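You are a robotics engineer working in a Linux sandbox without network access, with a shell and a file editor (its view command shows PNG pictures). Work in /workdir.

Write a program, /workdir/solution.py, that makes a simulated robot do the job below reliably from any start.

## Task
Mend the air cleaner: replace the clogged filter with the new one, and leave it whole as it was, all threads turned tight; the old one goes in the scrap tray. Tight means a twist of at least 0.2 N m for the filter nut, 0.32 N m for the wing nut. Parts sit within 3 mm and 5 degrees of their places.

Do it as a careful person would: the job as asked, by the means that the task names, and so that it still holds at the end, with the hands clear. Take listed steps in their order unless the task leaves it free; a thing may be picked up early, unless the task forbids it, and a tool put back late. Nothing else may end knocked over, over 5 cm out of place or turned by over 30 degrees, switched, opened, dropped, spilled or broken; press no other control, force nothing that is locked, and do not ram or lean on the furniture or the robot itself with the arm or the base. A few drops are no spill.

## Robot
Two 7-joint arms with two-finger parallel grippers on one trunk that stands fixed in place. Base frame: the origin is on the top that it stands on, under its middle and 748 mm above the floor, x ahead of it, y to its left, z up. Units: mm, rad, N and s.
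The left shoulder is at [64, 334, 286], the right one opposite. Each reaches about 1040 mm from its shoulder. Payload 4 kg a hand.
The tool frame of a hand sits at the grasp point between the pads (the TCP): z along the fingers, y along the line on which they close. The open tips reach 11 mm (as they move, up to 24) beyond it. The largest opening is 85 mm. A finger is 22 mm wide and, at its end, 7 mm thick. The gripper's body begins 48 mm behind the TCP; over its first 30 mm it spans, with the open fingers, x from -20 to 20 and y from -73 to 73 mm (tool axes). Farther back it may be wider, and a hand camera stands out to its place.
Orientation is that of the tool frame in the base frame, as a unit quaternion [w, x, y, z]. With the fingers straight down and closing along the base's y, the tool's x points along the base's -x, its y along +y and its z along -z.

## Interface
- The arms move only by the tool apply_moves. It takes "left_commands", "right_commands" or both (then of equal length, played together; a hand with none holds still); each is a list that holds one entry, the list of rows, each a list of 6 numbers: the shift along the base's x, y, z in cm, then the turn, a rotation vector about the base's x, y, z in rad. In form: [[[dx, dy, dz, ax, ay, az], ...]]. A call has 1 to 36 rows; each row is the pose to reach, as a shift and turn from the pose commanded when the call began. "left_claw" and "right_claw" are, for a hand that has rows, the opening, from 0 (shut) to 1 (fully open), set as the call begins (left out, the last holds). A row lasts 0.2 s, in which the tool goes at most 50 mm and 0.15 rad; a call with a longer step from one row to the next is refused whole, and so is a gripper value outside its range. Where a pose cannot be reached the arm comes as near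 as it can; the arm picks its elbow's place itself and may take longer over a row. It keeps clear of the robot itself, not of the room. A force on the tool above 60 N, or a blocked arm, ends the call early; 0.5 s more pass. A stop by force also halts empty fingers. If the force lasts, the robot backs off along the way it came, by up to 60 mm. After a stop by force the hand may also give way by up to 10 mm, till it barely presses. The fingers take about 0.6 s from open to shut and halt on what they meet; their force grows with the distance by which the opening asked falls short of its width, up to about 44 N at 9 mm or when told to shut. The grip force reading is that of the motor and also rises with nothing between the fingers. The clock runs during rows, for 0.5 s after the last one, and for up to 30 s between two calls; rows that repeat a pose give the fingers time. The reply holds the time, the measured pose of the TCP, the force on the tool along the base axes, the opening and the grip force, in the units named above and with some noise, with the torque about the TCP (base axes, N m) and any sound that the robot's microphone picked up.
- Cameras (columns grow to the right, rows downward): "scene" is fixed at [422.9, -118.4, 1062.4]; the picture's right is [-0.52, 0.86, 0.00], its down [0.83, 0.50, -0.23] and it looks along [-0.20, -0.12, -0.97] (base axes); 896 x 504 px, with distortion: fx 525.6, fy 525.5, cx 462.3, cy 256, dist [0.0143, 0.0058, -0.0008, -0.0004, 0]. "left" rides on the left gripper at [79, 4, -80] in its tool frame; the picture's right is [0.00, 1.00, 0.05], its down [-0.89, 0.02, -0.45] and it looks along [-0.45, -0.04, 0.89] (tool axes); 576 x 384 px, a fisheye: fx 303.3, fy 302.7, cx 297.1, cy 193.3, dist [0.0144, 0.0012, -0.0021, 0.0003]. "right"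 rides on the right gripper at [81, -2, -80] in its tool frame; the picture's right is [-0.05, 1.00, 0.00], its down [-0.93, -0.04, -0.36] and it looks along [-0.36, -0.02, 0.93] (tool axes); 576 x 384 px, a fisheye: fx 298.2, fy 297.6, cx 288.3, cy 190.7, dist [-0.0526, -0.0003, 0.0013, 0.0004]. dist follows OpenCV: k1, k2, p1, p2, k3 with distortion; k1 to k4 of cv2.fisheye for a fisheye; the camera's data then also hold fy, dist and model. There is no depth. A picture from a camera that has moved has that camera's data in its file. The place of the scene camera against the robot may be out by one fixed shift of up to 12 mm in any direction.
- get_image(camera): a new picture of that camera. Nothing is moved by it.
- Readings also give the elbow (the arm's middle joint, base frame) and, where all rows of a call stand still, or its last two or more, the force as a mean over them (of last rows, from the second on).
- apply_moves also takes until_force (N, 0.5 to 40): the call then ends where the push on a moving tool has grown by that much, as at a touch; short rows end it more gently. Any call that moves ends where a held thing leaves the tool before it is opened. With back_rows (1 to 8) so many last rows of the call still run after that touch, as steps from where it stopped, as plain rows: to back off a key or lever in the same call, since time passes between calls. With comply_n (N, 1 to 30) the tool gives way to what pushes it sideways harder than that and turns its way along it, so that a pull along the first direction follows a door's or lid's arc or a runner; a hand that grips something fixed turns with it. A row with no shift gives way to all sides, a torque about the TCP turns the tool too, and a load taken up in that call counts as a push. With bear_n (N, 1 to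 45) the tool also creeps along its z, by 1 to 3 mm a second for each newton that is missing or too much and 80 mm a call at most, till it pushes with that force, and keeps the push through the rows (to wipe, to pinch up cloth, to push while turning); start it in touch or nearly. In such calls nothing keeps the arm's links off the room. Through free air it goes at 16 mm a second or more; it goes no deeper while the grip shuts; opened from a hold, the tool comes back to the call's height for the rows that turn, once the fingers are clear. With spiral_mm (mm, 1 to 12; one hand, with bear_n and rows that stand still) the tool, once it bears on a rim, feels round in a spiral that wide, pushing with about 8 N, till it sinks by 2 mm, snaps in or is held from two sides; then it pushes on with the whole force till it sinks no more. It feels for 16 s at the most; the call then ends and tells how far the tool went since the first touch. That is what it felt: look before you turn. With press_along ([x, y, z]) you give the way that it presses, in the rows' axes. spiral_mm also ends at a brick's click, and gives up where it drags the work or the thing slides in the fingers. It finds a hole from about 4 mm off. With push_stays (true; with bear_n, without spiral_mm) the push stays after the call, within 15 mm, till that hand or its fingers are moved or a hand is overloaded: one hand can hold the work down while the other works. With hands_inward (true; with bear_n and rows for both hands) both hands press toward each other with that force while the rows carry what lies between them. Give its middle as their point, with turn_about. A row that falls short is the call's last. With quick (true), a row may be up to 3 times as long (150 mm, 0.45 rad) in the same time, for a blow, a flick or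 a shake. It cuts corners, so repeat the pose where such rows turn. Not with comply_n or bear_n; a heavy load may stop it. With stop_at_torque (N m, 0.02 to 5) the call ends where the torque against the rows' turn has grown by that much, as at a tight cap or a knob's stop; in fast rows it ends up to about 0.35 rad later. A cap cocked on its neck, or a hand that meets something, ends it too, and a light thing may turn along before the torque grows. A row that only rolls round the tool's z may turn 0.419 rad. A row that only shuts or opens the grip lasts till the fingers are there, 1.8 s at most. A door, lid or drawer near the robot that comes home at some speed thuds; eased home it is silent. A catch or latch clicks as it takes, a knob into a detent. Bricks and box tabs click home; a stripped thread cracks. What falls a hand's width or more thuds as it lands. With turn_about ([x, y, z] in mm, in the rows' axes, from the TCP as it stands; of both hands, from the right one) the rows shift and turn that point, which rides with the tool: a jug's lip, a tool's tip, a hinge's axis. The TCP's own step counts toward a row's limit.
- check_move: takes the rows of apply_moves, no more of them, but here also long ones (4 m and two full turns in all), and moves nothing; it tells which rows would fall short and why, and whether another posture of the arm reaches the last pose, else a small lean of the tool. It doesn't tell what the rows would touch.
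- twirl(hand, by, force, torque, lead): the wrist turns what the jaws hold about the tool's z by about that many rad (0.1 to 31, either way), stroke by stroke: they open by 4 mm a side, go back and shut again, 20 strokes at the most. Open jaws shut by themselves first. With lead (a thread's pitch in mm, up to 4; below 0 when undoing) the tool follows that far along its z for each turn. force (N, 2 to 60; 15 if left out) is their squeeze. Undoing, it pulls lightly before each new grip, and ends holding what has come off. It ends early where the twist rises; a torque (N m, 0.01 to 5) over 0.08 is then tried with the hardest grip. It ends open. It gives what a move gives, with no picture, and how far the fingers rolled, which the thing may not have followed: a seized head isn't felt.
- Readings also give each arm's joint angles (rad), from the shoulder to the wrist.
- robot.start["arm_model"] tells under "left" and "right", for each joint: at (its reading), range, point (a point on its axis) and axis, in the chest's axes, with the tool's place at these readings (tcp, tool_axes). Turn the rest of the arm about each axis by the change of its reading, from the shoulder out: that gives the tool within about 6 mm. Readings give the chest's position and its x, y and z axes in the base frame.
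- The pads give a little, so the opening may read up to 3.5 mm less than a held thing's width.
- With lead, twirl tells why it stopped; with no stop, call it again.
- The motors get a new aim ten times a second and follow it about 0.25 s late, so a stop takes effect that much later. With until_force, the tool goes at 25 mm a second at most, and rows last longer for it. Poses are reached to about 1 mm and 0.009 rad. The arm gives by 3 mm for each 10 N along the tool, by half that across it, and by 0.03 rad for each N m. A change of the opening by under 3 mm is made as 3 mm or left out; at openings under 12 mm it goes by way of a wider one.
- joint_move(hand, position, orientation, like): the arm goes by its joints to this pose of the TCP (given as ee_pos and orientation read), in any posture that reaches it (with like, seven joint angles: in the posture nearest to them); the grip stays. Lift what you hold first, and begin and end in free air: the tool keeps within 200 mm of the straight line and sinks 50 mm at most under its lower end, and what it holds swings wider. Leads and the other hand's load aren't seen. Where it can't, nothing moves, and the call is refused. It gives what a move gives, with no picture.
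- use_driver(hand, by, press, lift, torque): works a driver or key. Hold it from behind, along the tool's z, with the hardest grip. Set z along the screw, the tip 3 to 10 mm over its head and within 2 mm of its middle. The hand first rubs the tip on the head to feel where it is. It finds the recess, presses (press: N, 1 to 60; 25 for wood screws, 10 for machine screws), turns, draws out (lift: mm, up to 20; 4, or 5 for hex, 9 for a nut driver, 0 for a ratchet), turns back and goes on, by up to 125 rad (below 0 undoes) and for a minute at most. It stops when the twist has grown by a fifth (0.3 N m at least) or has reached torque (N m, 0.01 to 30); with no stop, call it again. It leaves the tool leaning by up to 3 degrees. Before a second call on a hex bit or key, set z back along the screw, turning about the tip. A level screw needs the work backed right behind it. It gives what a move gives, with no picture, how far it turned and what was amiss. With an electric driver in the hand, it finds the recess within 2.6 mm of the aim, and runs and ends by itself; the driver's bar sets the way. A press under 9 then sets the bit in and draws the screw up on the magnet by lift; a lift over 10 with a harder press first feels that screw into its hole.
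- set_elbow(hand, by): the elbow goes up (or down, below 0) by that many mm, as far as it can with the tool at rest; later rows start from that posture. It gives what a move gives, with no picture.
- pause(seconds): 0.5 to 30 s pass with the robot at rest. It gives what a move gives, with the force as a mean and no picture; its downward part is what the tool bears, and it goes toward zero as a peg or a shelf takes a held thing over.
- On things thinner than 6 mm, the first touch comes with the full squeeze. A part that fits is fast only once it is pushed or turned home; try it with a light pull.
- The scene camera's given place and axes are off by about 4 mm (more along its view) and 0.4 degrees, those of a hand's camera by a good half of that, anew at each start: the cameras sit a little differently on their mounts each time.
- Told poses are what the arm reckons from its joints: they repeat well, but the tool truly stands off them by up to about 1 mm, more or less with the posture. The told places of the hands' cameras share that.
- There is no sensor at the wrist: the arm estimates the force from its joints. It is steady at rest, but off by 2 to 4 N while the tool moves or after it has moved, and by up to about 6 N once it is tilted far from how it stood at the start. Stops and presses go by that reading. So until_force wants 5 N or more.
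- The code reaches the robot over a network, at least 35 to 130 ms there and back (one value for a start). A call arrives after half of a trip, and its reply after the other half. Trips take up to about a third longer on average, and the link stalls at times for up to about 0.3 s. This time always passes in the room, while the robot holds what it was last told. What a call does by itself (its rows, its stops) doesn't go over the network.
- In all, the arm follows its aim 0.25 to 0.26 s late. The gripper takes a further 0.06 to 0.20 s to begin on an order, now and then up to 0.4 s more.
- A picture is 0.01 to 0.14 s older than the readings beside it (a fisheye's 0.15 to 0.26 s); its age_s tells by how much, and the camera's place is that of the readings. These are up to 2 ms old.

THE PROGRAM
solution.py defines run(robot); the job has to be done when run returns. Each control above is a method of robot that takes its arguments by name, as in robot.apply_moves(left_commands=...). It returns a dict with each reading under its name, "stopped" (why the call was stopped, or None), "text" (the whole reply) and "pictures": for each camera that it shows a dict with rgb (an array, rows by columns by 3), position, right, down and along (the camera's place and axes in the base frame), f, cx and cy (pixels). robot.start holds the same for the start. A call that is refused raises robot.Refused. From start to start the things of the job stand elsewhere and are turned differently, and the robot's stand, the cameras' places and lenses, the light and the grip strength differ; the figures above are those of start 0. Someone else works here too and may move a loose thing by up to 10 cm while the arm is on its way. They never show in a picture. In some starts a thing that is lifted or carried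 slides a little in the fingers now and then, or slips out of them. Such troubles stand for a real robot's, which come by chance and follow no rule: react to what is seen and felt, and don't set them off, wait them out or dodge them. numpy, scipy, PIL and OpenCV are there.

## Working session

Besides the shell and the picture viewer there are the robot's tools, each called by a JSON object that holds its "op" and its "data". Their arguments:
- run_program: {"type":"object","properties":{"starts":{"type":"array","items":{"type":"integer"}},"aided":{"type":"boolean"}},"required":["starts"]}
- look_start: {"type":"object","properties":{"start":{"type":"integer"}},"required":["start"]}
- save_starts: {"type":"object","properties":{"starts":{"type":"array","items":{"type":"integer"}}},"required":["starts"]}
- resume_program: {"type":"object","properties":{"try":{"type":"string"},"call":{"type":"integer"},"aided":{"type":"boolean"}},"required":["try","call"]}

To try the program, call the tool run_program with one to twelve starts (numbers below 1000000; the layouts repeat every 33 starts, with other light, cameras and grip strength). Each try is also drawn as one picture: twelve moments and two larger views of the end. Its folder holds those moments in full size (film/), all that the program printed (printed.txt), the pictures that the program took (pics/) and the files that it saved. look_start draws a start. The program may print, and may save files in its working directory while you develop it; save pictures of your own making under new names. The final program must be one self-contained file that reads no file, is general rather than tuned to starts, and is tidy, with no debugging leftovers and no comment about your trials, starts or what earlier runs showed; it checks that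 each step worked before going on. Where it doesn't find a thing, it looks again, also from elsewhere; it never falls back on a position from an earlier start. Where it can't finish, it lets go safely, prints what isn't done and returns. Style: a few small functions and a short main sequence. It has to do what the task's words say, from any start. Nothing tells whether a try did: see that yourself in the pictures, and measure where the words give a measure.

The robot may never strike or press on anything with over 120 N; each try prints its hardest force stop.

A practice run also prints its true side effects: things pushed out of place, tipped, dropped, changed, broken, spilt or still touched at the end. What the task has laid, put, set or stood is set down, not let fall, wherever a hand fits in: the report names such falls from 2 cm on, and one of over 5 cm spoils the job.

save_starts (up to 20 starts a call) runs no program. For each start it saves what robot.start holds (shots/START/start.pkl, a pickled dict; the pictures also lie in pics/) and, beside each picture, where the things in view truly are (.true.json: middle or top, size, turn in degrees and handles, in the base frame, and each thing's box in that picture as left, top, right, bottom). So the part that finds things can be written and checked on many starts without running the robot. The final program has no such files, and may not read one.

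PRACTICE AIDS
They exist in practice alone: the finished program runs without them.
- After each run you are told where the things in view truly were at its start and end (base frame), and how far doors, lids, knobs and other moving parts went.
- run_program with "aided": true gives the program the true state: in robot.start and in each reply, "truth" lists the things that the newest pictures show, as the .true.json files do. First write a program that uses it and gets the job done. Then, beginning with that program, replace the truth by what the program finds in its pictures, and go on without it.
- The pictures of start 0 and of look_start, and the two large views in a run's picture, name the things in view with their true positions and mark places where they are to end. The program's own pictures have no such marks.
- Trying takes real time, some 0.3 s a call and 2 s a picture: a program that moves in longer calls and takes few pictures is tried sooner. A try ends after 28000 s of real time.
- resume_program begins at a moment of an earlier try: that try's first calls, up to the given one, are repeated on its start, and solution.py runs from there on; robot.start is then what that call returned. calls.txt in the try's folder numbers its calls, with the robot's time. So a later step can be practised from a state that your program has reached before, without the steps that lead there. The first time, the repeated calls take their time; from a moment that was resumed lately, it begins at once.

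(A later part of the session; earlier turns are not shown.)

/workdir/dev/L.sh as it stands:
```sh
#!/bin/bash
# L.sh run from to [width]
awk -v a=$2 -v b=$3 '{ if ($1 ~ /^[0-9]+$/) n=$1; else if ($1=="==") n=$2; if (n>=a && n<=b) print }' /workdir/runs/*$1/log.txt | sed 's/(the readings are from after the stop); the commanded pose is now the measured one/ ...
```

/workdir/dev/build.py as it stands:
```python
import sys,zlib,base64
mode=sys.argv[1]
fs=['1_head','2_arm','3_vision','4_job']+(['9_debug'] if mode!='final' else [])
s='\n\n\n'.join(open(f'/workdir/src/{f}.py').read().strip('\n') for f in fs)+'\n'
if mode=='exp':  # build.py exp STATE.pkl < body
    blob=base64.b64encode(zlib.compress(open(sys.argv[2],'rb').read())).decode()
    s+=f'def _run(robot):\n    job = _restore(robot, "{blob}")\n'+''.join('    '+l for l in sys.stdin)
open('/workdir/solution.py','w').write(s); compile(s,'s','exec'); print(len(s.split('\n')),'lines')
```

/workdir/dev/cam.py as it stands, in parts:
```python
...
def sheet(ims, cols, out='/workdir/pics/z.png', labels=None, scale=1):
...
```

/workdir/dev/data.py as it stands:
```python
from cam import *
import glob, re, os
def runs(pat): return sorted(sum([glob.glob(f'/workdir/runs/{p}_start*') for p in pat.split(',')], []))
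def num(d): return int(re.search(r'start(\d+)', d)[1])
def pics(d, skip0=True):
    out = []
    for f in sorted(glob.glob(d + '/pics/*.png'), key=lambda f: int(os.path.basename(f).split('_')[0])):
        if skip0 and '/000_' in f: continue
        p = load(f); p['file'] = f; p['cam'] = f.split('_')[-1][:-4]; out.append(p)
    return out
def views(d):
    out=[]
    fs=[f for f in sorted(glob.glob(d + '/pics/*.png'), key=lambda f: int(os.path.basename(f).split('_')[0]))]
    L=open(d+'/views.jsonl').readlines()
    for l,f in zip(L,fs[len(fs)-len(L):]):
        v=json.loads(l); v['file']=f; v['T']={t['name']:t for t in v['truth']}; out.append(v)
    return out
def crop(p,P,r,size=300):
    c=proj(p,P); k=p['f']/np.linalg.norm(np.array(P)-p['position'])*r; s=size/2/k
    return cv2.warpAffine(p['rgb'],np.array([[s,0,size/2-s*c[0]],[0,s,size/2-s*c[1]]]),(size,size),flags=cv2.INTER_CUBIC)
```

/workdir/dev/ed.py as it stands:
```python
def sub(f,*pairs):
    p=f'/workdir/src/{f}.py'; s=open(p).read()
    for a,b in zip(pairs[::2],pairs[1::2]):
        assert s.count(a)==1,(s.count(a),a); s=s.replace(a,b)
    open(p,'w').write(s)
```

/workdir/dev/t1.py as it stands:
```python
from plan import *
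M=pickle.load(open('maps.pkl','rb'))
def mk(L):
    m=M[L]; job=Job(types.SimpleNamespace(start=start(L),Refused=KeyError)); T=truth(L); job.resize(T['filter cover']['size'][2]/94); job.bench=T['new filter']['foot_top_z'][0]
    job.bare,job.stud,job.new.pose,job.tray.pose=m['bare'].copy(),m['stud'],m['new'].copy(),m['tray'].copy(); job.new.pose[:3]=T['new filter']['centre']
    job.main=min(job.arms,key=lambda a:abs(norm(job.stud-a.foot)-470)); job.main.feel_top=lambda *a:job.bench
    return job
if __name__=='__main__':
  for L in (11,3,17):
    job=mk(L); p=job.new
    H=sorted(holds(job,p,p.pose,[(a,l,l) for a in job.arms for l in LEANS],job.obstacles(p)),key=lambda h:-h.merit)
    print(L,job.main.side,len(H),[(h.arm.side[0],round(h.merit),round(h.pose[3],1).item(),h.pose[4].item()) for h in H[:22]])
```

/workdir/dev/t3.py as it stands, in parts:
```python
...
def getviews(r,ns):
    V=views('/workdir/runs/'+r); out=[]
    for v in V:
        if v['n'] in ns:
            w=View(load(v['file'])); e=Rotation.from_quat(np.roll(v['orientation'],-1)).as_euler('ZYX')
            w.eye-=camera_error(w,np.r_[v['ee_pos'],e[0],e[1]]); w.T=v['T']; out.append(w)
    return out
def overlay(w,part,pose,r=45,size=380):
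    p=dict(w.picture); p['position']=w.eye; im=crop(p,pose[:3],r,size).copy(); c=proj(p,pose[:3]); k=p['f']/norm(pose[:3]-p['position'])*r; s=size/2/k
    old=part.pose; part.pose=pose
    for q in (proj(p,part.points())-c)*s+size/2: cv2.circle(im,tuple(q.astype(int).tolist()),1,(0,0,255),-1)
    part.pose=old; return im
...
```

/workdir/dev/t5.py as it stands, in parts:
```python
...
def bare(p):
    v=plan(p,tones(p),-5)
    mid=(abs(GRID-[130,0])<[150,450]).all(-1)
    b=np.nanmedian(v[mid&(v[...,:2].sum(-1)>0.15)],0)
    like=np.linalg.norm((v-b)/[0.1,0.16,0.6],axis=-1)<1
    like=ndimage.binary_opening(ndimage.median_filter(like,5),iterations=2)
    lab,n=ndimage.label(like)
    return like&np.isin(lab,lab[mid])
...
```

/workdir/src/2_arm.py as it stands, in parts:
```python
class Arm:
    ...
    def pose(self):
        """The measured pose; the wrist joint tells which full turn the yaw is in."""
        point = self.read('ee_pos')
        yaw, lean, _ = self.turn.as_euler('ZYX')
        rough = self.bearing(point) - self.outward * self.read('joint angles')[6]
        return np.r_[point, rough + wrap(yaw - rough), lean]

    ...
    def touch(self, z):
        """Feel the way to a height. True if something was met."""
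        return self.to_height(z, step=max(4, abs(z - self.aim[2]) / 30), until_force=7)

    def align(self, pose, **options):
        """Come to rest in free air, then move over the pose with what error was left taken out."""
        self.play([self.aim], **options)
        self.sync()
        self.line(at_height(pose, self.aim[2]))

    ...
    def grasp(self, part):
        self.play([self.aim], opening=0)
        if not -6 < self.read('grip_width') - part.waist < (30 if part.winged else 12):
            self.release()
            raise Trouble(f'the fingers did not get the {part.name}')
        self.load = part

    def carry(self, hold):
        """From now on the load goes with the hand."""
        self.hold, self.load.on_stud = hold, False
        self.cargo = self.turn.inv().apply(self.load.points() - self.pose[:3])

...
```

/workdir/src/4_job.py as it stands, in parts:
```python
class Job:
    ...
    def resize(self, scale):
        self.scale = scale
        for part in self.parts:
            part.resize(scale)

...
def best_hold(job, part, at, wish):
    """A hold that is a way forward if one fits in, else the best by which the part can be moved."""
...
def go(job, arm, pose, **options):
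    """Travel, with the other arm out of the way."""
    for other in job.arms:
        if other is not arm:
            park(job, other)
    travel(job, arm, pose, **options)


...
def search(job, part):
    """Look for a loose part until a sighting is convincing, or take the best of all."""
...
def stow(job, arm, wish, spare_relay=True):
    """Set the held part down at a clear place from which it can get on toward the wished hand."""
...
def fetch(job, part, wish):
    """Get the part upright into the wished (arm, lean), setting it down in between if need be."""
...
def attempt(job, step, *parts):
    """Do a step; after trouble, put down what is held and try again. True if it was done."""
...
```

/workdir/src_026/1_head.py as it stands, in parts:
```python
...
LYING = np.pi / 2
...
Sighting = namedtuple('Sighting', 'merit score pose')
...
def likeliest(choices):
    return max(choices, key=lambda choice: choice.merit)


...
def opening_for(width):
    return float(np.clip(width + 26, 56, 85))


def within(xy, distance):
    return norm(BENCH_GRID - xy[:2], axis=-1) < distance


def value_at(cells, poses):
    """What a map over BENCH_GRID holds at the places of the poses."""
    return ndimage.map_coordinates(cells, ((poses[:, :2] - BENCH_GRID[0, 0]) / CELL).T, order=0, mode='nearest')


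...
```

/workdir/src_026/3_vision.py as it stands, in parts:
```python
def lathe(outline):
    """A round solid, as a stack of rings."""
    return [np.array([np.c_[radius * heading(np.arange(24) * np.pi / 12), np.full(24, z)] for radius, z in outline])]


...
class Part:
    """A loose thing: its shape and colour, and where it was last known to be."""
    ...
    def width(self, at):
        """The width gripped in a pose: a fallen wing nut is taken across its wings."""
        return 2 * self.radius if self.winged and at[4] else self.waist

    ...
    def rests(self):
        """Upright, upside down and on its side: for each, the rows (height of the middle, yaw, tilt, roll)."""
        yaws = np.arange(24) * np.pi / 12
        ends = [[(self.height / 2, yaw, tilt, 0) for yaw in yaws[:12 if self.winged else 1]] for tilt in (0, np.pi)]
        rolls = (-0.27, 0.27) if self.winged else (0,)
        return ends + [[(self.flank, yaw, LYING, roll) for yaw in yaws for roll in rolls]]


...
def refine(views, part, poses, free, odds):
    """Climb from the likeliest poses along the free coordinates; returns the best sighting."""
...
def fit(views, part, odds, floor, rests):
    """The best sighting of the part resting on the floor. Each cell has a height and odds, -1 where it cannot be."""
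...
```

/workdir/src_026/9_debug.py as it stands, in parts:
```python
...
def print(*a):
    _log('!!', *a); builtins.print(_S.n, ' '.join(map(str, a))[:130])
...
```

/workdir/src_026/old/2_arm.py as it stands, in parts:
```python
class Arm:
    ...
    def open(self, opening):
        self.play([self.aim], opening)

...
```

```bash
cd /workdir/dev && cat > t14.py <<'E'
from t3 import *
job=mk(30); job.resize(.979); job.bench=-8.5
p=job.nut; fl=np.full(job.bare.shape,job.bench); ims=[]; lab=[]
for n in (68,106,102,61):
    W=getviews('027_start162',(n,)); t=W[0].T['filter nut']; p.pose[:3]=t['centre']
    ims.append(crop(W[0].picture,t['centre'],25,380)); lab.append(f"{n} tilt {t['tilt']}")
    for rest in p.rests()[:2]:
        m,s,po=fit(W,p,within(np.array(t['centre']),20)-1.,fl,[rest]); print(n,t['tilt'],t['centre'],round(s,3),po); ims+=[overlay(W[0],p,po,25)]; lab.append(f'{s:.2f}')
sheet(ims,3,labels=lab)
E
python t14.py
```

```text
68 0 [238.0, 74.0, -1.0] 0.806 [238.25  74.45  -0.67   0.     0.     0.  ]
68 0 [238.0, 74.0, -1.0] 0.558 [237.6   74.45  -0.67   0.     3.14   0.  ]
106 180 [268.0, 24.0, -1.0] 0.678 [268.15  22.25  -0.67   0.     0.     0.  ]
106 180 [268.0, 24.0, -1.0] 0.653 [268.15  22.85  -0.67   0.     3.14   0.  ]
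102 180 [268.0, 24.0, -1.0] 0.801 [268.6   25.55  -0.67   0.     0.     0.  ]
102 180 [268.0, 24.0, -1.0] 0.773 [268.    24.8   -0.67   0.     3.14   0.  ]
61 0 [238.0, 74.0, -1.0] 0.782 [237.85  74.    -0.67   0.     0.     0.  ]
61 0 [238.0, 74.0, -1.0] 0.559 [238.65  73.65  -0.67   0.     3.14   0.  ]
```

View /workdir/pics/z.png

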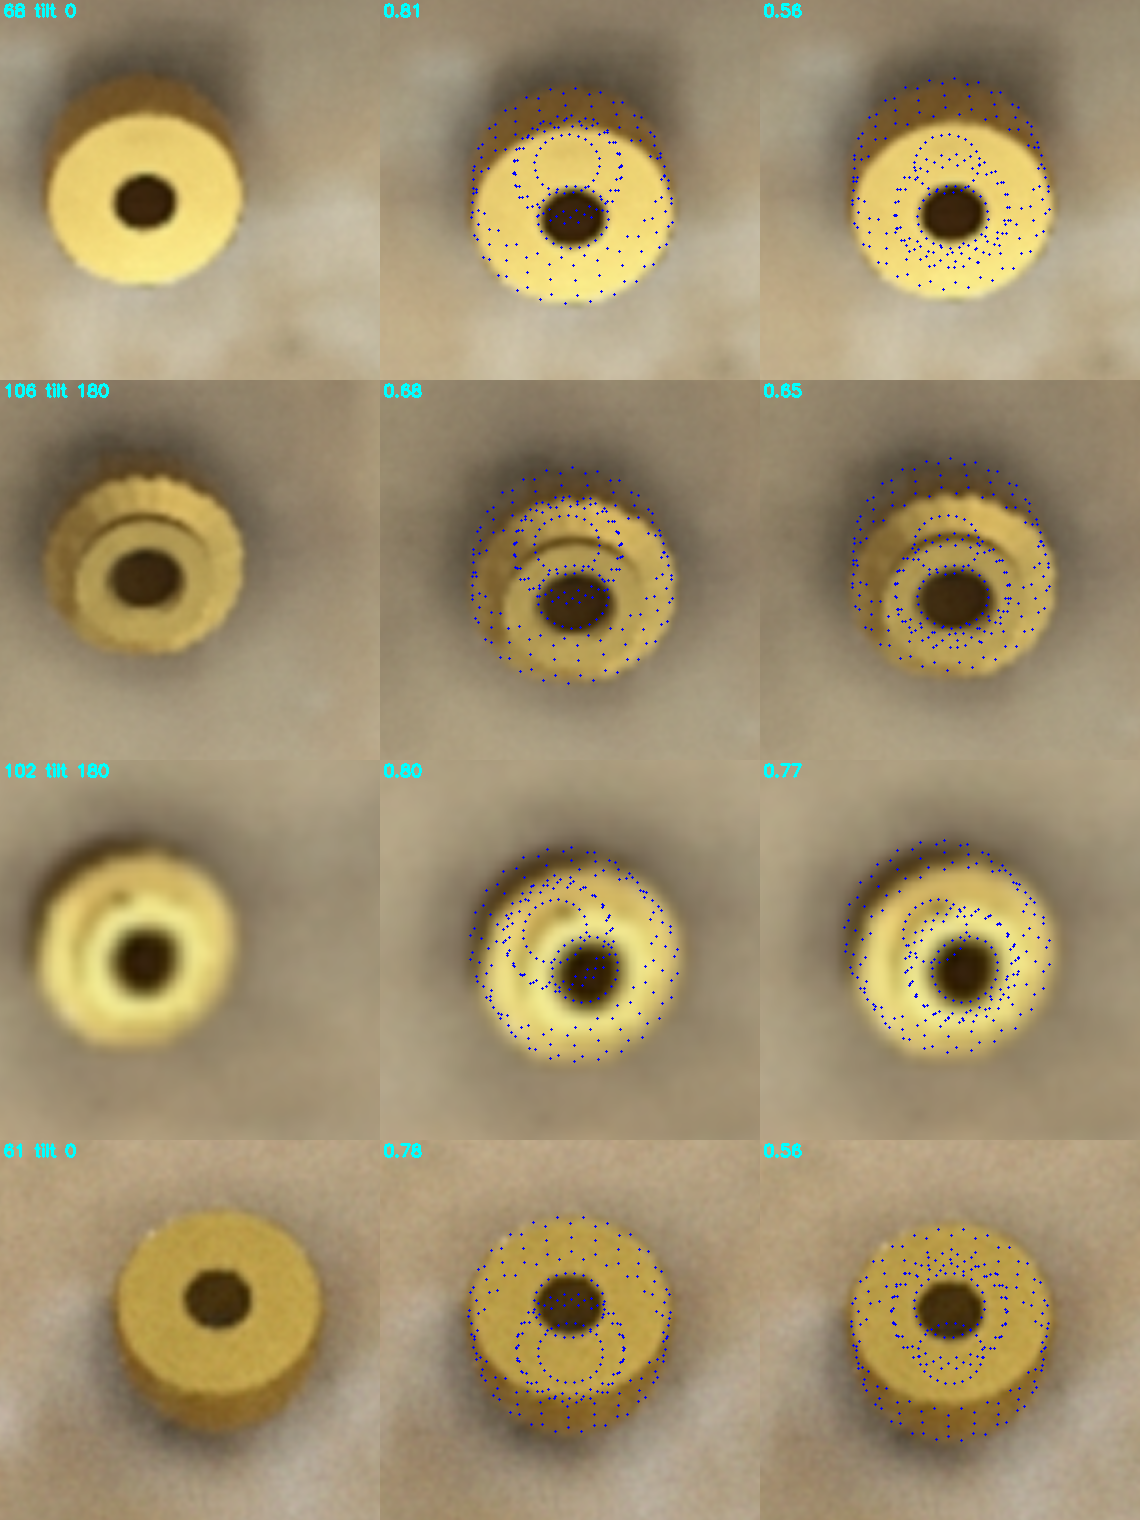

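```bash
cd /workdir/dev && cat > t15.py <<'E'
from data import *
from collections import Counter
C=Counter()
for d in runs('01*,02*'):
    try: V=views(d)
    except Exception as e: continue
    for v in V:
        for n,t in v['T'].items():
            if t.get('tilt',0)>5 and n!='leaflet': C[d.split('/')[-1],n,t['tilt']]+=1
for k,v in C.items(): print(k,v)
E
python t15.py
cat > t16.py <<'E'
from t3 import *
job=mk(30); job.resize(.979); job.bench=-8.5; fl=np.full(job.bare.shape,job.bench)
V={n:getviews('027_start162',(n,)) for n in (68,61,106,102,98,12,31,42,50,87)}
for cr,ch,lo,hi in [(7.5,3.5,4.6,4.6),(9,3.5,4.9,4.3),(9,3,4.9,4.3),(9,2.5,4.9,4.3),(9,2,4.9,4.3),(8.6,2.5,4.9,4.3),(9.4,2.5,4.9,4.3),(9,3,4.9,4.1)]:
    p=Part('filter nut', is_brass, lathe([(lo,0),(cr,0),(cr,ch),(13.1,ch),(13.1,16),(hi,16)]), waist=26.2, seat=108, tight=0.2); p.resize(.979); o=[]
    for n,W in V.items():
        t=W[0].T['filter nut']; p.pose[:3]=t['centre']; reg=within(np.array(t['centre']),12)-1.
        if t['tilt']==90:
            a=fit(W,p,reg,fl,p.rests()[2:]); b=fit(W,p,reg,fl,[[(p.flank,a.pose[3]+np.pi+d,LYING,0) for d in (-.1,0,.1)]]); o.append(f'L{np.degrees(a.pose[3])-t["yaw"]:.0f}:{a.score:.2f}/{b.score:.2f}')
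        else: o.append('UI'[t['tilt']>0]+'/'.join(f'{fit(W,p,reg,fl,[r]).score:.2f}' for r in p.rests()[:2]))
    print(cr,ch,lo,hi,*o)
E
python t16.py
```

```text
('016_start106', 'filter cover', 90) 11
('017_start106', 'new filter', 90) 11
('017_start106', 'wing nut', 90) 5
('024_start162', 'filter nut', 90) 119
('027_start162', 'filter nut', 90) 11
('027_start162', 'filter nut', 180) 3
7.5 3.5 4.6 4.6 U0.81/0.56 U0.78/0.56 I0.68/0.65 I0.80/0.77 I0.76/0.82 L270:0.53/0.65 L90:0.59/0.49 L91:0.56/0.46 L83:0.55/0.35 L90:0.60/0.42
9 3.5 4.9 4.3 U0.77/0.51 U0.78/0.52 I0.71/0.67 I0.81/0.72 I0.78/0.79 L272:0.50/0.59 L90:0.59/0.43 L90:0.55/0.45 L95:0.46/0.34 L90:0.60/0.42
9 3 4.9 4.3 U0.77/0.53 U0.78/0.53 I0.71/0.67 I0.81/0.73 I0.78/0.79 L283:0.40/0.60 L90:0.59/0.42 L90:0.57/0.46 L92:0.46/0.34 L90:0.62/0.43
9 2.5 4.9 4.3 U0.77/0.54 U0.78/0.54 I0.71/0.67 I0.81/0.73 I0.78/0.79 L90:0.59/0.49 L90:0.58/0.42 L89:0.57/0.45 L92:0.47/0.35 L90:0.62/0.38
9 2 4.9 4.3 U0.76/0.55 U0.78/0.54 I0.72/0.66 I0.81/0.74 I0.79/0.80 L92:0.55/0.49 L92:0.54/0.45 L89:0.54/0.47 L92:0.48/0.37 L90:0.63/0.41
8.6 2.5 4.9 4.3 U0.78/0.55 U0.79/0.54 I0.71/0.65 I0.81/0.73 I0.78/0.78 L90:0.59/0.49 L90:0.57/0.42 L89:0.57/0.45 L93:0.47/0.35 L91:0.62/0.38
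9.4 2.5 4.9 4.3 U0.74/0.53 U0.77/0.53 I0.71/0.68 I0.81/0.73 I0.79/0.80 L91:0.58/0.48 L90:0.57/0.42 L89:0.57/0.45 L92:0.48/0.35 L91:0.62/0.39
9 3 4.9 4.1 U0.77/0.53 U0.77/0.53 I0.70/0.67 I0.81/0.73 I0.78/0.79 L272:0.48/0.60 L90:0.59/0.41 L90:0.57/0.45 L95:0.44/0.35 L90:0.61/0.43
```

```bash
cd /workdir/dev && cat > t17.py <<'E'
from t3 import *
from multiprocessing import Pool
def one(d):
    L=[l for l in open(d+'/log.txt') if l.startswith('==')][-1]; job=mk(30); job.resize(float(re.search(r'scale=(\S+)',L)[1])); job.bench=float(re.search(r'bench=(\S+)',L)[1]); fl=np.full(job.bare.shape,job.bench); out=[]; cnt={}
    for v in views(d):
        p={q.name:q for q in job.parts}.get(v['part'])
        if not p or 'closely' not in v['where'] or p.name not in v['T'] or p is job.old: continue
        t=v['T'][p.name]; cnt[p]=cnt.get(p,0)+1
        if t['tilt']==90 or norm(np.array(t['centre'][:2])-v['ee_pos'][:2])>50 or (cnt[p]>3 and not t['tilt']): continue
        W=getviews(d.split('/')[-1],(v['n'],)); p.pose[:3]=t['centre']; s=[fit(W,p,within(np.array(t['centre']),15)-1.,fl,[r]).merit for r in p.rests()[:2]]
        out.append((p.name,t['tilt'],round(s[0]-s[1],2),round(v['ee_pos'][2]),d[-12:],v['n']))
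    return out
with Pool(4) as P: R=sum(P.map(one,runs('018,024,026,027')),[])
for n in {r[:2] for r in R}:
    X=sorted([r[2:] for r in R if r[:2]==n]); print(n,len(X),np.percentile([x[0] for x in X],[0,5,25,50,100]),[(float(x[0]),)+x[1:] for x in X[:4]])
E
python t17.py
```

```text
('filter nut', 180) 1 [0.03 0.03 0.03 0.03 0.03] [(0.03, 63, '027_start162', 106)]
('filter nut', 0) 48 [0.17 0.17 0.2  0.22 0.27] [(0.17, 62, '026_start195', 507), (0.17, 146, '024_start150', 256), (0.17, 170, '018_start129', 327), (0.18, 66, '024_start148', 179)]
('wing nut', 0) 49 [0.11 0.17 0.2  0.22 0.27] [(0.11, 167, '026_start170', 379), (0.14, 70, '024_start149', 103), (0.17, 68, '018_start112', 408), (0.18, 63, '018_start129', 484)]
('filter cover', 0) 49 [0.26 0.28 0.35 0.41 0.51] [(0.26, 137, '018_start112', 122), (0.27, 134, '024_start153', 127), (0.27, 137, '018_start112', 388), (0.29, 133, '018_start120', 414)]
('new filter', 0) 51 [0.25 0.27 0.3  0.31 0.54] [(0.25, 98, '026_start195', 406), (0.26, 103, '026_start192', 246), (0.27, 100, '026_start165', 272), (0.27, 104, '026_start165', 258)]
```

```bash
cd /workdir/dev && python - <<'E'
from ed import sub
sub('3_vision',
"""    best = Sighting(0, 0, part.pose)
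    for rest in rests if cells.any() else []:
        poses = (places[:, None] + np.pad(rest, ((0, 0), (2, 0)))).reshape(-1, 6)
        sighting = refine(views, part, poses, [0, 1, 3] if len(rest) > 1 else [0, 1], odds)
        if sighting.merit > best.merit + 0.02:
            best = sighting
    return best
""","""    sightings = [Sighting(0, 0, part.pose)]
    for rest in rests if cells.any() else []:
        poses = (places[:, None] + np.pad(rest, ((0, 0), (2, 0)))).reshape(-1, 6)
        allowance = {0: 0, LYING: -0.02, np.pi: 0.09}[poses[0, 4]]  # the edges of an underside are faint
        sightings.append(refine(views, part, poses, [0, 1, 3] if len(rest) > 1 else [0, 1], odds + allowance))
    return likeliest(sightings)
""",
"value_at(odds, poses))[:12]]","value_at(odds, poses))[:24]]")
E
sed -i 's/^for cr,ch,lo,hi in .*/for cr,ch,lo,hi in [(7.5,3.5,4.6,4.6)]:/' t16.py; python t16.py; sed -n 1,40p ev2.py
```

```text
7.5 3.5 4.6 4.6 U0.81/0.56 U0.78/0.56 I0.68/0.65 I0.80/0.77 I0.76/0.82 L90:0.65/0.54 L91:0.58/0.47 L91:0.56/0.46 L83:0.55/0.35 L90:0.60/0.42
from plan2 import *
cases=pickle.load(open('cases.pkl','rb'))
def prep(c):
    job=mk(c['L']); job.bench=c['m'][0]; job.resize(c['m'][1]); job.stud=np.array(c['m'][2:]); W=[]
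    for f,e in c['views']: w=View(load(f)); w.eye=e; W.append(w)
    for p in job.parts+[job.tray]:
        t=c['T'].get(p.name)
        if t: p.pose=np.r_[t['centre'],np.radians(t['yaw']),LYING*(t['tilt']>45),0]; p.on_stud=norm(p.pose[:2]-job.stud)<10
    return job,W
import collections; S=collections.defaultdict(list)
for c in cases:
    if len(c['views'])<2: continue
    job,W=prep(c)
    for p in job.parts:
        if p.name not in c['now'] or (p.on_stud and not (p is job.nut and c['r'].endswith('149') and c['n']==180)) or p.pose[2]>125: continue
        true=p.pose.copy()
        if norm(true[:2]-c['ee'][:2])>260: continue
        s=sight(job,W,p,within(np.array(c['ee']),320)); ok=norm(s.pose[:2]-true[:2])<8 and s.pose[4]==true[4]
        S[p.name].append(round(float(s.merit),2))
        if not ok: print(c['r'],c['n'],p.name,true.round(),round(s.merit,2),round(s.score,2),s.pose.round())
for k in S: print(k,sorted(S[k]))
```

```bash
cd /workdir && head -3 runs/027_start162/calls.txt | cut -c1-150; wc -l runs/027_start162/calls.txt; tail -2 runs/027_start162/calls.txt | cut -c1-150; grep '^==' runs/026_start170/log.txt; python dev/build.py exp runs/024_start162/state_321.pkl <<'E'
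job.nut.lost=True; job.nut.on_stud=False; job.nut.pose[:2]=271,65
job.arms[0].parked=False; job.arms[1].parked=True
def fetch_it(job, part): fetch(job, part, (job.main, 0)); stow(job, job.main, (job.main, 0))
attempt(job, fetch_it, job.nut)
E
```

```text
1 0.1 s check_move
2 5.3 s apply_moves
3 6.1 s apply_moves
484 runs/027_start162/calls.txt
483 872.4 s apply_moves
484 873.5 s apply_moves
== 0 survey bench=0.0 scale=1.000 stud=0.0 0.0 0.00
== 20 feel_bench bench=0.0 scale=1.000 stud=142.8 218.2 0.00
== 25 measure_cleaner bench=-0.5 scale=1.000 stud=142.8 218.2 0.00
== 43 put_aside wing nut bench=-0.5 scale=1.000 stud=140.9 216.8 -1.97 1.17
== 112 put_aside filter cover bench=-0.5 scale=1.000 stud=140.9 216.8 -1.97 1.17
== 127 put_aside filter nut bench=-0.5 scale=1.000 stud=140.9 216.8 -1.97 1.17
== 177 scrap clogged filter bench=-0.5 scale=1.000 stud=140.9 216.8 -1.97 1.17
== 230 put_on new filter bench=-0.5 scale=1.000 stud=140.9 216.8 -1.97 1.17
== 270 put_on filter nut bench=-0.5 scale=1.000 stud=140.9 216.8 -1.97 1.17
== 355 put_on filter cover bench=-0.5 scale=1.000 stud=140.9 216.8 -1.97 1.17
== 375 put_on wing nut bench=-0.5 scale=1.000 stud=140.9 216.8 -1.97 1.17
== 442 withdraw bench=-0.5 scale=1.000 stud=140.9 216.8 -1.97 1.17
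1170 lines
```

{"op": "resume_program", "data": {"try": "027_start162", "call": 415, "aided": true}}

```text
start 162: the program ran to its end; ended at 774 s after 24 calls; force stops 0; side effects: none; picture: runs/028_start162/film.png
truly, at the start (base frame, mm): new filter middle [80.0, 150.0, 21.0], turned 84.0 degrees; filter cover middle [155.0, -66.0, 84.0], turned -85.0 degrees; wing nut middle [155.0, -66.0, 140.0], turned -85.0 degrees; cleaner scrap top [239.0, -375.0, -5.0], turned -132.0 degrees; leaflet middle [470.0, -79.0, 134.0], turned -101.0 degrees; scrap tray middle [239.0, -375.0, 9.0], turned -132.0 degrees
truly, at the end (base frame, mm): new filter middle [155.0, -66.0, 68.0], turned -40.0 degrees; filter cover middle [330.0, 210.0, 37.0], turned -35.0 degrees; filter nut middle [285.0, -151.0, -1.0], turned 18.0 degrees; wing nut middle [283.0, -44.0, 1.0], turned 125.0 degrees; clogged filter middle [238.0, -376.0, 25.0], turned -1.0 degrees; cleaner scrap top [239.0, -375.0, -5.0], turned -132.0 degrees; leaflet middle [470.0, -79.0, 134.0], turned -101.0 degrees; scrap tray middle [239.0, -375.0, 9.0], turned -132.0 degrees
END cpu 3
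```

```bash
cd /workdir && dev/L.sh 028_start162 0 128 150 | grep -v -e 'overlook' -e '/align' -e 'look p='
```

```text
== 0 fetch_it filter nut bench=-8.5 scale=0.979 stud=155.2 -66.1 -2.90 0.25
8 FIT filter nut x2 0.85/1.37 at 266 62 -1 yaw=0 tilt=0 1s | err=0.2 1.6 0.4 yaw=111.0 tilt=0
10 750 l pick/approach/travel p=266.0 62.0 62.5 y=-1.11 F=1 -2 0 Tz=0.15 w=85.3 q=0.1 1.3 -1.6 2.2 1.3 1.4 -1.1
12 FIT filter nut x1 0.83/1.38 at 266 61 -1 yaw=0 tilt=0 0s | err=0.1 0.6 0.4 yaw=111.0 tilt=0
15 756 l fetch_it/pick/touch p=266.2 60.3 17.2 y=-1.11 F=1 -1 1 Tz=-0.01 w=56.4
16 757 l fetch_it/pick/grasp p=266.1 60.3 17.1 y=-1.12 F=1 -0 2 Tz=0.05 w=25.9
18 765 l stow/set_down/travel p=285.2 -150.2 81.4 y=-2.09 F=2 -1 -1 Tz=0.00 w=25.9 q=0.5 1.4 -1.6 1.5 1.4 1.6 0.1
19 767 l stow/set_down/travel p=284.5 -150.6 74.1 y=-2.73 F=4 -1 0 Tz=0.20 w=25.9 q=0.5 1.4 -1.6 1.5 1.4 1.6 0.7
20 771 l stow/set_down/touch p=285.3 -151.1 17.2 y=-2.73 F=2 -1 1 Tz=0.06 w=25.9 TOUCH
21 772 l stow/set_down/release p=284.4 -150.1 17.0 y=-2.73 F=3 -1 1 Tz=0.06 w=55.9
22 773 l stow/set_down/release p=285.2 -150.2 62.1 y=-2.73 F=2 0 0 Tz=0.07 w=55.9
24 FIT filter nut x1 0.65/1.20 at 286 -151 -1 yaw=0 tilt=0 0s | err=1.0 0.0 0.4 yaw=18.0 tilt=0
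```

```bash
cd /workdir && cat > dev/exp_topple.txt <<'E'
def topple(job, part, goal):
    for _ in range(5):
        if part.pose[4] == goal: return
        if part.pose[4] == LYING: part.pose[3] += np.pi
        else: part.pose[4] = np.pi
        hold = best_hold(job, part, part.pose, (job.main, 0)); arm = hold.arm
        go(job, arm, hold.pose, hover=45, opening=85)
        arm.align(hold.pose, opening=opening_for(part.width(part.pose))); arm.touch(hold.pose[2]); arm.grasp(part)
        if part.pose[4] == LYING: part.pose[3] -= np.pi; arm.carry(hold); part.pose[3] += np.pi
        else: part.pose[4] = 0; arm.carry(hold); part.pose[4] = np.pi
        stow(job, arm, (job.main, 0), False)
def lay(job, part): topple(job, part, LYING)
def invert(job, part): topple(job, part, np.pi)
E
(cat dev/exp_topple.txt; cat <<'E'
for how, part in ((lay, job.new), (invert, job.nut), (lay, job.cover), (lay, job.wing_nut)):
    attempt(job, how, part); attempt(job, put_on, part)
attempt(job, withdraw)
E
) | python dev/build.py exp runs/026_start170/state_230.pkl
```

```text
1182 lines
```

{"op": "resume_program", "data": {"try": "026_start170", "call": 230, "aided": true}}

```text
start 170: the program ran to its end; ended at 2183 s after 1138 calls; force stops 0; side effects: none; picture: runs/029_start170/film.png
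truly, at the start (base frame, mm): new filter middle [252.0, 529.0, 29.0], turned -31.0 degrees; filter cover middle [141.0, 217.0, 94.0], turned -90.0 degrees; wing nut middle [141.0, 217.0, 151.0], turned -90.0 degrees; cleaner scrap top [179.0, -128.0, 3.0], turned -104.0 degrees; leaflet middle [397.0, 247.0, 141.0], turned -88.0 degrees; scrap tray middle [179.0, -128.0, 16.0], turned -104.0 degrees
truly, at the end (base frame, mm): filter cover middle [142.0, 218.0, 94.0], turned 51.0 degrees; wing nut middle [141.0, 217.0, 151.0], turned -166.0 degrees; clogged filter middle [178.0, -129.0, 33.0], turned -16.0 degrees
120 invert: the left arm has no way to where it has to go
135 invert: the left arm has no way to where it has to go
150 invert: the left arm has no way to where it has to go
165 invert: the left arm has no way to where it has to go
180 invert: the left arm has no way to where it has to go
195 invert: the left arm has no way to where it has to go
208 invert: the fingers did not get the filter nut
216 invert: the fingers did not get the filter nut
247 put_on: the left arm has no way to where it has to go
262 put_on: the left arm has no way to where it has to go
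277 put_on: the left arm has no way to where it has to go
292 put_on: the left arm has no way to where it has to go
307 put_on: the left arm has no way to where it has to go
322 put_on: the left arm has no way to where it has to go
621 put_on: the wing nut could not be picked up
685 put_on: the wing nut could not be picked up
765 put_on: the wing nut could not be picked up
909 put_on: the wing nut could not be picked up
1069 put_on: the wing nut could not be picked up
END cpu 361
```

```bash
cd /workdir && dev/L.sh 029_start170 0 420 210 | grep -v -e 'overlook' -e '/align' -e 'look p=' -e release -e screw_down -e park/ -e feel_top | awk '!/check/ || c++%15==0' | cut -c1-190
```

```text
== 0 lay new filter bench=-0.5 scale=1.000 stud=140.9 216.8 -1.97 1.17
1 check topple/ left hand would fall short: row 11.. (row 11: joint 1.. at its end (1 is at the shoulder); short by 10.0 mm and 0.0 rad; another posture of the arm re
3 449 l lay/topple/travel p=252.0 535.1 216.3 y=0.00 F=0 -1 1 Tz=0.12 w=85.1 q=-0.1 0.1 0.8 2.1 -0.0 1.0 0.9
4 453 l lay/topple/travel p=248.2 539.7 139.5 y=2.01 l=0.61 F=0 0 1 Tz=0.01 w=85.1 q=-0.6 0.7 1.0 2.0 -0.8 1.5 0.1
7 460 l lay/topple/touch p=247.5 540.6 63.7 y=2.02 l=0.60 F=-1 -2 1 Tz=0.24 w=82.6
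8 461 l lay/topple/grasp p=247.7 540.7 64.0 y=2.01 l=0.60 F=0 -3 1 Tz=0.04 w=55.7
12 468 l stow/set_down/travel p=191.6 700.6 66.9 y=0.16 l=-0.93 F=-2 -3 -1 Tz=0.40 w=55.7 q=-2.0 0.8 -0.1 2.2 -1.3 0.9 3.0
13 471 l stow/set_down/touch p=191.2 700.0 39.7 y=0.16 l=-0.93 F=-2 -1 1 Tz=0.15 w=55.7 TOUCH
17 FIT new filter x1 0.80/1.10 at 224 710 28 yaw=189 tilt=90 0s | err=0.8 -1.2 0.5 yaw=-80.0 tilt=90
== 17 put_on new filter bench=-0.5 scale=1.000 stud=140.9 216.8 -1.97 1.17
19 484 l pick/approach/travel p=192.9 704.9 146.9 y=-2.97 l=0.60 F=-3 -2 1 Tz=0.11 w=85.1 q=-1.3 0.5 0.6 2.1 -1.1 1.0 -0.7
20 485 l pick/approach/travel p=191.9 705.1 88.5 y=-2.98 l=0.59 F=-3 0 1 Tz=0.03 w=85.1 q=-1.3 0.6 0.5 2.2 -1.3 0.9 -0.5
22 FIT new filter x1 0.86/1.02 at 225 710 28 yaw=189 tilt=90 0s | err=2.2 -1.4 0.5 yaw=-80.0 tilt=90
25 492 l put_on/pick/touch p=194.1 704.5 38.9 y=-2.99 l=0.60 F=-1 -1 -0 Tz=0.09 w=82.6
26 494 l put_on/pick/grasp p=194.0 704.3 38.7 y=-2.99 l=0.60 F=-2 -1 -0 Tz=0.07 w=54.4
28 502 l stow/set_down/travel p=328.7 474.1 272.3 y=0.44 F=-1 1 -1 Tz=-0.09 w=54.4 q=-0.5 0.0 0.0 1.9 -0.0 1.2 0.1
29 510 l stow/set_down/travel p=218.0 23.1 99.3 y=-0.25 l=-0.42 F=0 -1 -1 Tz=0.01 w=54.4 q=1.9 0.4 0.6 2.4 0.6 0.2 -1.7
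30 513 l stow/set_down/travel p=217.6 23.6 96.4 y=0.72 l=-0.92 F=-1 -0 -1 Tz=0.00 w=54.4 q=1.8 0.9 0.3 1.8 0.5 1.2 -2.6
31 516 l stow/set_down/touch p=218.1 23.3 61.8 y=0.73 l=-0.92 F=-2 -1 -0 Tz=0.01 w=54.4 TOUCH
35 FIT new filter x1 0.84/1.25 at 226 29 30 yaw=0 tilt=0 0s | err=-0.8 -0.4 0.5 yaw=87.0 tilt=0
40 540 r pick/approach/travel p=266.5 -107.1 211.1 y=0.70 F=4 -1 -0 Tz=0.07 w=85.1 q=-0.2 0.5 -1.4 2.1 0.5 1.1 -0.7
41 543 r pick/approach/travel p=226.3 28.5 108.4 y=1.13 F=3 -0 1 Tz=-0.02 w=85.1 q=0.4 0.8 -1.1 1.9 0.9 1.0 -0.8
43 FIT new filter x1 0.78/1.15 at 226 29 30 yaw=0 tilt=0 0s | err=-0.8 0.1 0.5 yaw=87.0 tilt=0
46 550 r put_on/pick/touch p=225.8 29.2 63.4 y=1.14 F=1 -1 2 Tz=0.03 w=81.9
47 551 r put_on/pick/grasp p=225.7 29.2 63.4 y=1.14 F=2 -1 3 Tz=0.03 w=54.7
49 556 r put_on/lower_onto_stud/travel p=140.4 216.5 227.3 y=-0.39 F=2 -0 -1 Tz=0.01 w=54.7 q=1.1 0.7 -0.7 1.2 0.5 1.4 -2.1
52 564 r put_on/lower_onto_stud/touch p=141.3 217.0 111.3 y=-0.40 F=1 -1 2 Tz=0.14 w=54.7 TOUCH
== 59 invert filter nut bench=-0.5 scale=1.000 stud=140.9 216.8 -1.97 1.17
61 579 r invert/topple/travel p=240.9 314.0 70.7 y=2.89 F=2 -2 -0 Tz=0.01 w=85.1 q=1.0 1.3 -1.1 0.8 1.0 1.5 1.2
64 584 r invert/topple/touch p=240.9 314.1 24.4 y=2.89 F=2 2 0 Tz=-0.02 w=56.3
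65 586 r invert/topple/grasp p=240.9 314.1 24.7 y=2.89 F=2 2 0 Tz=-0.02 w=26.9
67 594 r stow/set_down/travel p=225.2 45.2 53.5 y=1.15 F=3 -1 -2 Tz=0.10 w=26.9 q=0.6 0.8 -0.8 1.9 0.8 0.8 -0.8
68 596 r stow/set_down/touch p=225.2 45.7 24.4 y=1.15 F=1 -3 -1 Tz=0.10 w=26.9 TOUCH
72 FIT filter nut x1 0.85/1.36 at 225 46 8 yaw=0 tilt=0 0s | err=-0.8 0.0 0.5 yaw=36.0 tilt=0
76 615 l invert/topple/travel p=272.9 111.9 211.7 y=-0.79 F=0 -0 -1 Tz=0.05 w=85.1 q=0.5 0.1 -0.3 2.1 0.1 1.0 -0.1
77 619 l invert/topple/travel p=230.9 37.1 70.8 y=-1.05 l=0.61 F=0 0 0 Tz=-0.13 w=85.1 q=0.8 0.9 -0.3 1.6 0.2 1.3 -0.2
80 625 l invert/topple/touch p=229.8 37.7 25.5 y=-1.04 l=0.60 F=0 1 -1 Tz=0.15 w=56.3
81 626 l invert/topple/grasp p=229.8 37.6 25.7 y=-1.04 l=0.60 F=0 1 -1 Tz=0.14 w=26.9
93 636 l stow/set_down/travel p=277.1 417.1 207.1 y=0.01 F=-0 -0 0 Tz=0.04 w=26.9 q=0.2 -0.1 0.6 2.3 0.1 0.9 0.3
94 641 l stow/set_down/travel p=116.8 557.7 54.9 y=-0.15 l=-0.92 F=-2 -1 -0 Tz=0.13 w=26.9 q=-2.6 1.0 -0.6 2.2 -0.3 0.6 2.5
95 644 l stow/set_down/touch p=118.1 556.7 23.9 y=-0.15 l=-0.93 F=-2 -1 0 Tz=0.18 w=26.9 TOUCH
99 FIT filter nut x1 0.64/1.17 at 134 553 13 yaw=170 tilt=90 0s | err=0.0 -0.4 -0.4 yaw=81.0 tilt=90
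101 654 l invert/topple/travel p=142.9 550.4 100.9 y=-0.17 l=0.60 F=1 1 -1 Tz=0.08 w=85.1 q=-3.1 -0.8 -2.0 2.2 -0.3 0.8 1.4
104 660 l invert/topple/touch p=143.4 552.0 26.7 y=-0.17 l=0.60 F=1 1 -1 Tz=0.26 w=56.3
105 661 l invert/topple/grasp p=143.6 551.7 26.8 y=-0.17 l=0.60 F=1 0 -1 Tz=0.11 w=26.9
108 check set_down/ left hand would fall short: row 3.. (row 3: joint 1 at its end (1 is at the shoulder); short by 0.0 mm and 0.122 rad; another posture of the arm reach
!! invert: the left arm has no way to where it has to go
123 check set_down/ left hand would fall short: row 3.. (row 3: joint 1 at its end (1 is at the shoulder); short by 0.0 mm and 0.105 rad; another posture of the arm reach
!! invert: the left arm has no way to where it has to go
138 check set_down/ left hand would fall short: row 9.. (row 9: joint 1 at its end (1 is at the shoulder); short by 11.0 mm and 0.07 rad; another posture of the arm reach
!! invert: the left arm has no way to where it has to go
153 check set_down/ left hand would fall short: row 3.. (row 3: joint 1 at its end (1 is at the shoulder); short by 2.0 mm and 0.14 rad; another posture of the arm reache
!! invert: the left arm has no way to where it has to go
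168 check set_down/ left hand would fall short: row 3.. (row 3: joint 1 at its end (1 is at the shoulder); short by 1.0 mm and 0.192 rad; another posture of the arm reach
!! invert: the left arm has no way to where it has to go
183 check set_down/ left hand would fall short: row 4.. (row 4: joint 1 at its end (1 is at the shoulder); short by 13.0 mm and 0.105 rad; another posture of the arm reac
!! invert: the left arm has no way to where it has to go
196 673 l _run/free_hands/touch p=143.6 551.9 26.7 y=-0.17 l=0.60 F=0 1 0 Tz=0.11 w=26.9 TOUCH
199 679 l topple/travel/unwind p=168.7 547.3 340.6 y=-0.17 l=0.60 F=-0 -0 -1 Tz=-0.15 w=56.0
200 joint_move {'hand': 'left', 'position': [258.91518984661263, 580.6646110807947, 380.0], 'orientation': [5.5136483084885744e-17, 0.9004471023526769, 0.43496553411123023, 2.663395745443685
202 690 l invert/topple/travel p=174.7 544.8 77.5 y=-0.18 l=0.41 F=-0 0 0 Tz=-0.08 w=84.8 q=-0.8 0.5 -0.2 2.3 0.6 0.7 0.3
205 694 l invert/topple/touch p=174.8 546.0 26.1 y=-0.18 l=0.40 F=0 -0 0 Tz=0.11 w=56.0
206 696 l invert/topple/grasp p=174.8 546.0 26.1 y=-0.18 l=0.40 F=0 -0 0 Tz=0.10 w=0.0
!! invert: the fingers did not get the filter nut
210 702 l invert/topple/travel p=175.4 545.3 76.4 y=-0.18 l=0.40 F=-0 -1 2 Tz=-0.02 w=85.1 q=-0.9 0.5 -0.2 2.3 0.6 0.7 0.3
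213 707 l invert/topple/touch p=175.1 545.6 25.9 y=-0.18 l=0.40 F=-0 -0 1 Tz=0.15 w=56.0
214 708 l invert/topple/grasp p=175.1 545.6 25.8 y=-0.18 l=0.40 F=-0 0 1 Tz=0.16 w=0.0
!! invert: the fingers did not get the filter nut
== 216 put_on filter nut bench=-0.5 scale=1.000 stud=140.9 216.8 -1.97 1.17
224 FIT filter nut x2 0.68/1.20 at 133 552 13 yaw=171 tilt=90 0s | err=-0.6 -0.5 -0.4 yaw=81.0 tilt=90
226 724 l pick/approach/travel p=142.5 549.8 70.8 y=2.99 l=-0.60 F=0 1 -0 Tz=0.13 w=84.8 q=-0.8 0.6 -0.2 2.3 0.7 0.9 -3.0
228 FIT filter nut x1 0.74/1.17 at 134 551 13 yaw=171 tilt=90 0s | err=0.4 -0.9 -0.4 yaw=81.0 tilt=90
231 730 l put_on/pick/touch p=144.1 550.1 25.6 y=2.98 l=-0.60 F=1 0 1 Tz=0.06 w=56.0
232 731 l put_on/pick/grasp p=144.1 550.1 25.7 y=2.98 l=-0.60 F=1 1 1 Tz=0.08 w=26.2
235 check set_down/ left hand would fall short: row 30.. (row 30: joint 4.. at its end (1 is at the shoulder); short by 2.0 mm and 0.349 rad; another posture of the arm r
!! put_on: the left arm has no way to where it has to go
250 check set_down/ left hand would fall short: row 12.. (row 12: joint 4.. at its end (1 is at the shoulder); short by 3.0 mm and 0.07 rad; another posture of the arm re
!! put_on: the left arm has no way to where it has to go
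265 check set_down/ left hand would fall short: row 12.. (row 12: joint 4.. at its end (1 is at the shoulder); short by 10.0 mm and 0.122 rad; another posture of the arm 
!! put_on: the left arm has no way to where it has to go
280 check set_down/ left hand would fall short: row 12.. (row 12: joint 4.. at its end (1 is at the shoulder); short by 7.0 mm and 0.175 rad; another posture of the arm r
!! put_on: the left arm has no way to where it has to go
295 check set_down/ left hand would fall short: row 31.. (row 31: joint 4 at its end (1 is at the shoulder); short by 0.0 mm and 0.209 rad; another posture of the arm rea
!! put_on: the left arm has no way to where it has to go
310 check set_down/ left hand would fall short: row 12.. (row 12: joint 4.. at its end (1 is at the shoulder); short by 4.0 mm and 0.122 rad; another posture of the arm r
!! put_on: the left arm has no way to where it has to go
323 738 l _run/free_hands/touch p=144.0 550.1 25.7 y=2.98 l=-0.60 F=1 -0 1 Tz=-0.11 w=26.2 TOUCH
333 FIT filter nut x2 0.70/1.21 at 133 553 13 yaw=171 tilt=90 1s | err=-0.6 0.2 -0.4 yaw=81.0 tilt=90
335 757 l pick/approach/travel p=124.2 554.6 70.5 y=2.98 l=0.60 F=-2 -1 0 Tz=0.25 w=85.1 q=-1.3 0.8 1.0 2.4 -1.1 1.2 0.2
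337 FIT filter nut x1 0.72/0.96 at 135 552 13 yaw=172 tilt=90 0s | err=1.2 -0.5 -0.4 yaw=81.0 tilt=90
340 763 l put_on/pick/touch p=125.6 554.2 26.4 y=3.00 l=0.61 F=-2 -1 1 Tz=0.26 w=56.3
341 764 l put_on/pick/grasp p=125.6 554.2 26.4 y=3.00 l=0.61 F=-2 -1 1 Tz=0.26 w=26.9
343 774 l stow/set_down/travel p=248.7 40.5 126.8 y=0.93 l=-0.24 F=-0 0 -1 Tz=0.03 w=26.9 q=0.6 0.6 -0.9 2.0 0.7 1.1 -2.8
344 779 l stow/set_down/travel p=350.0 -380.4 52.6 y=-0.77 l=-0.92 F=-2 -2 -0 Tz=0.49 w=26.9 q=1.0 1.2 -0.6 1.4 2.1 0.9 -2.1
345 782 l stow/set_down/touch p=350.6 -380.6 21.6 y=-0.77 l=-0.93 F=-1 -2 -0 Tz=0.39 w=26.9 TOUCH
349 FIT filter nut x1 0.81/1.31 at 359 -386 8 yaw=0 tilt=0 0s | err=-1.5 1.5 0.5 yaw=-137.0 tilt=0
354 801 r pick/approach/travel p=358.0 -385.8 243.2 y=-0.19 F=1 -2 2 Tz=0.03 w=85.1 q=-1.0 0.1 -0.9 2.0 0.1 1.1 -0.1
356 FIT filter nut x1 0.83/1.38 at 360 -386 8 yaw=0 tilt=0 0s | err=0.5 2.0 0.5 yaw=-137.0 tilt=0
359 813 r put_on/pick/touch p=360.2 -385.6 25.6 y=-0.19 F=3 -1 0 Tz=0.07 w=56.3
360 815 r put_on/pick/grasp p=360.7 -385.9 25.6 y=-0.19 F=3 -2 2 Tz=0.07 w=26.9
362 823 r put_on/lower_onto_stud/travel p=344.6 -221.0 131.3 y=1.16 F=3 -1 -1 Tz=0.06 w=26.9 q=-0.4 0.4 -0.9 2.2 0.5 0.8 0.2
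363 829 r put_on/lower_onto_stud/travel p=140.9 216.8 188.4 y=1.16 F=4 -0 -3 Tz=0.07 w=26.9 q=1.1 0.8 -0.7 1.3 0.5 1.3 -0.6
366 834 r put_on/lower_onto_stud/touch p=140.6 217.4 139.9 y=1.17 F=-0 -0 1 Tz=0.06 w=26.9 TOUCH
367 840 r _run/put_on/start_thread p=140.6 216.5 138.9 y=-1.96 F=1 -3 3 Tz=0.19 w=26.9
368 840 r _run/put_on/start_thread p=140.5 216.5 138.9 y=-1.96 F=1 -2 -1 Tz=0.13 w=26.9
369 841 r put_on/start_thread/load_is_free p=140.5 216.5 138.9 y=-1.96 F=0 -2 -5 Tz=0.11 w=26.9
```

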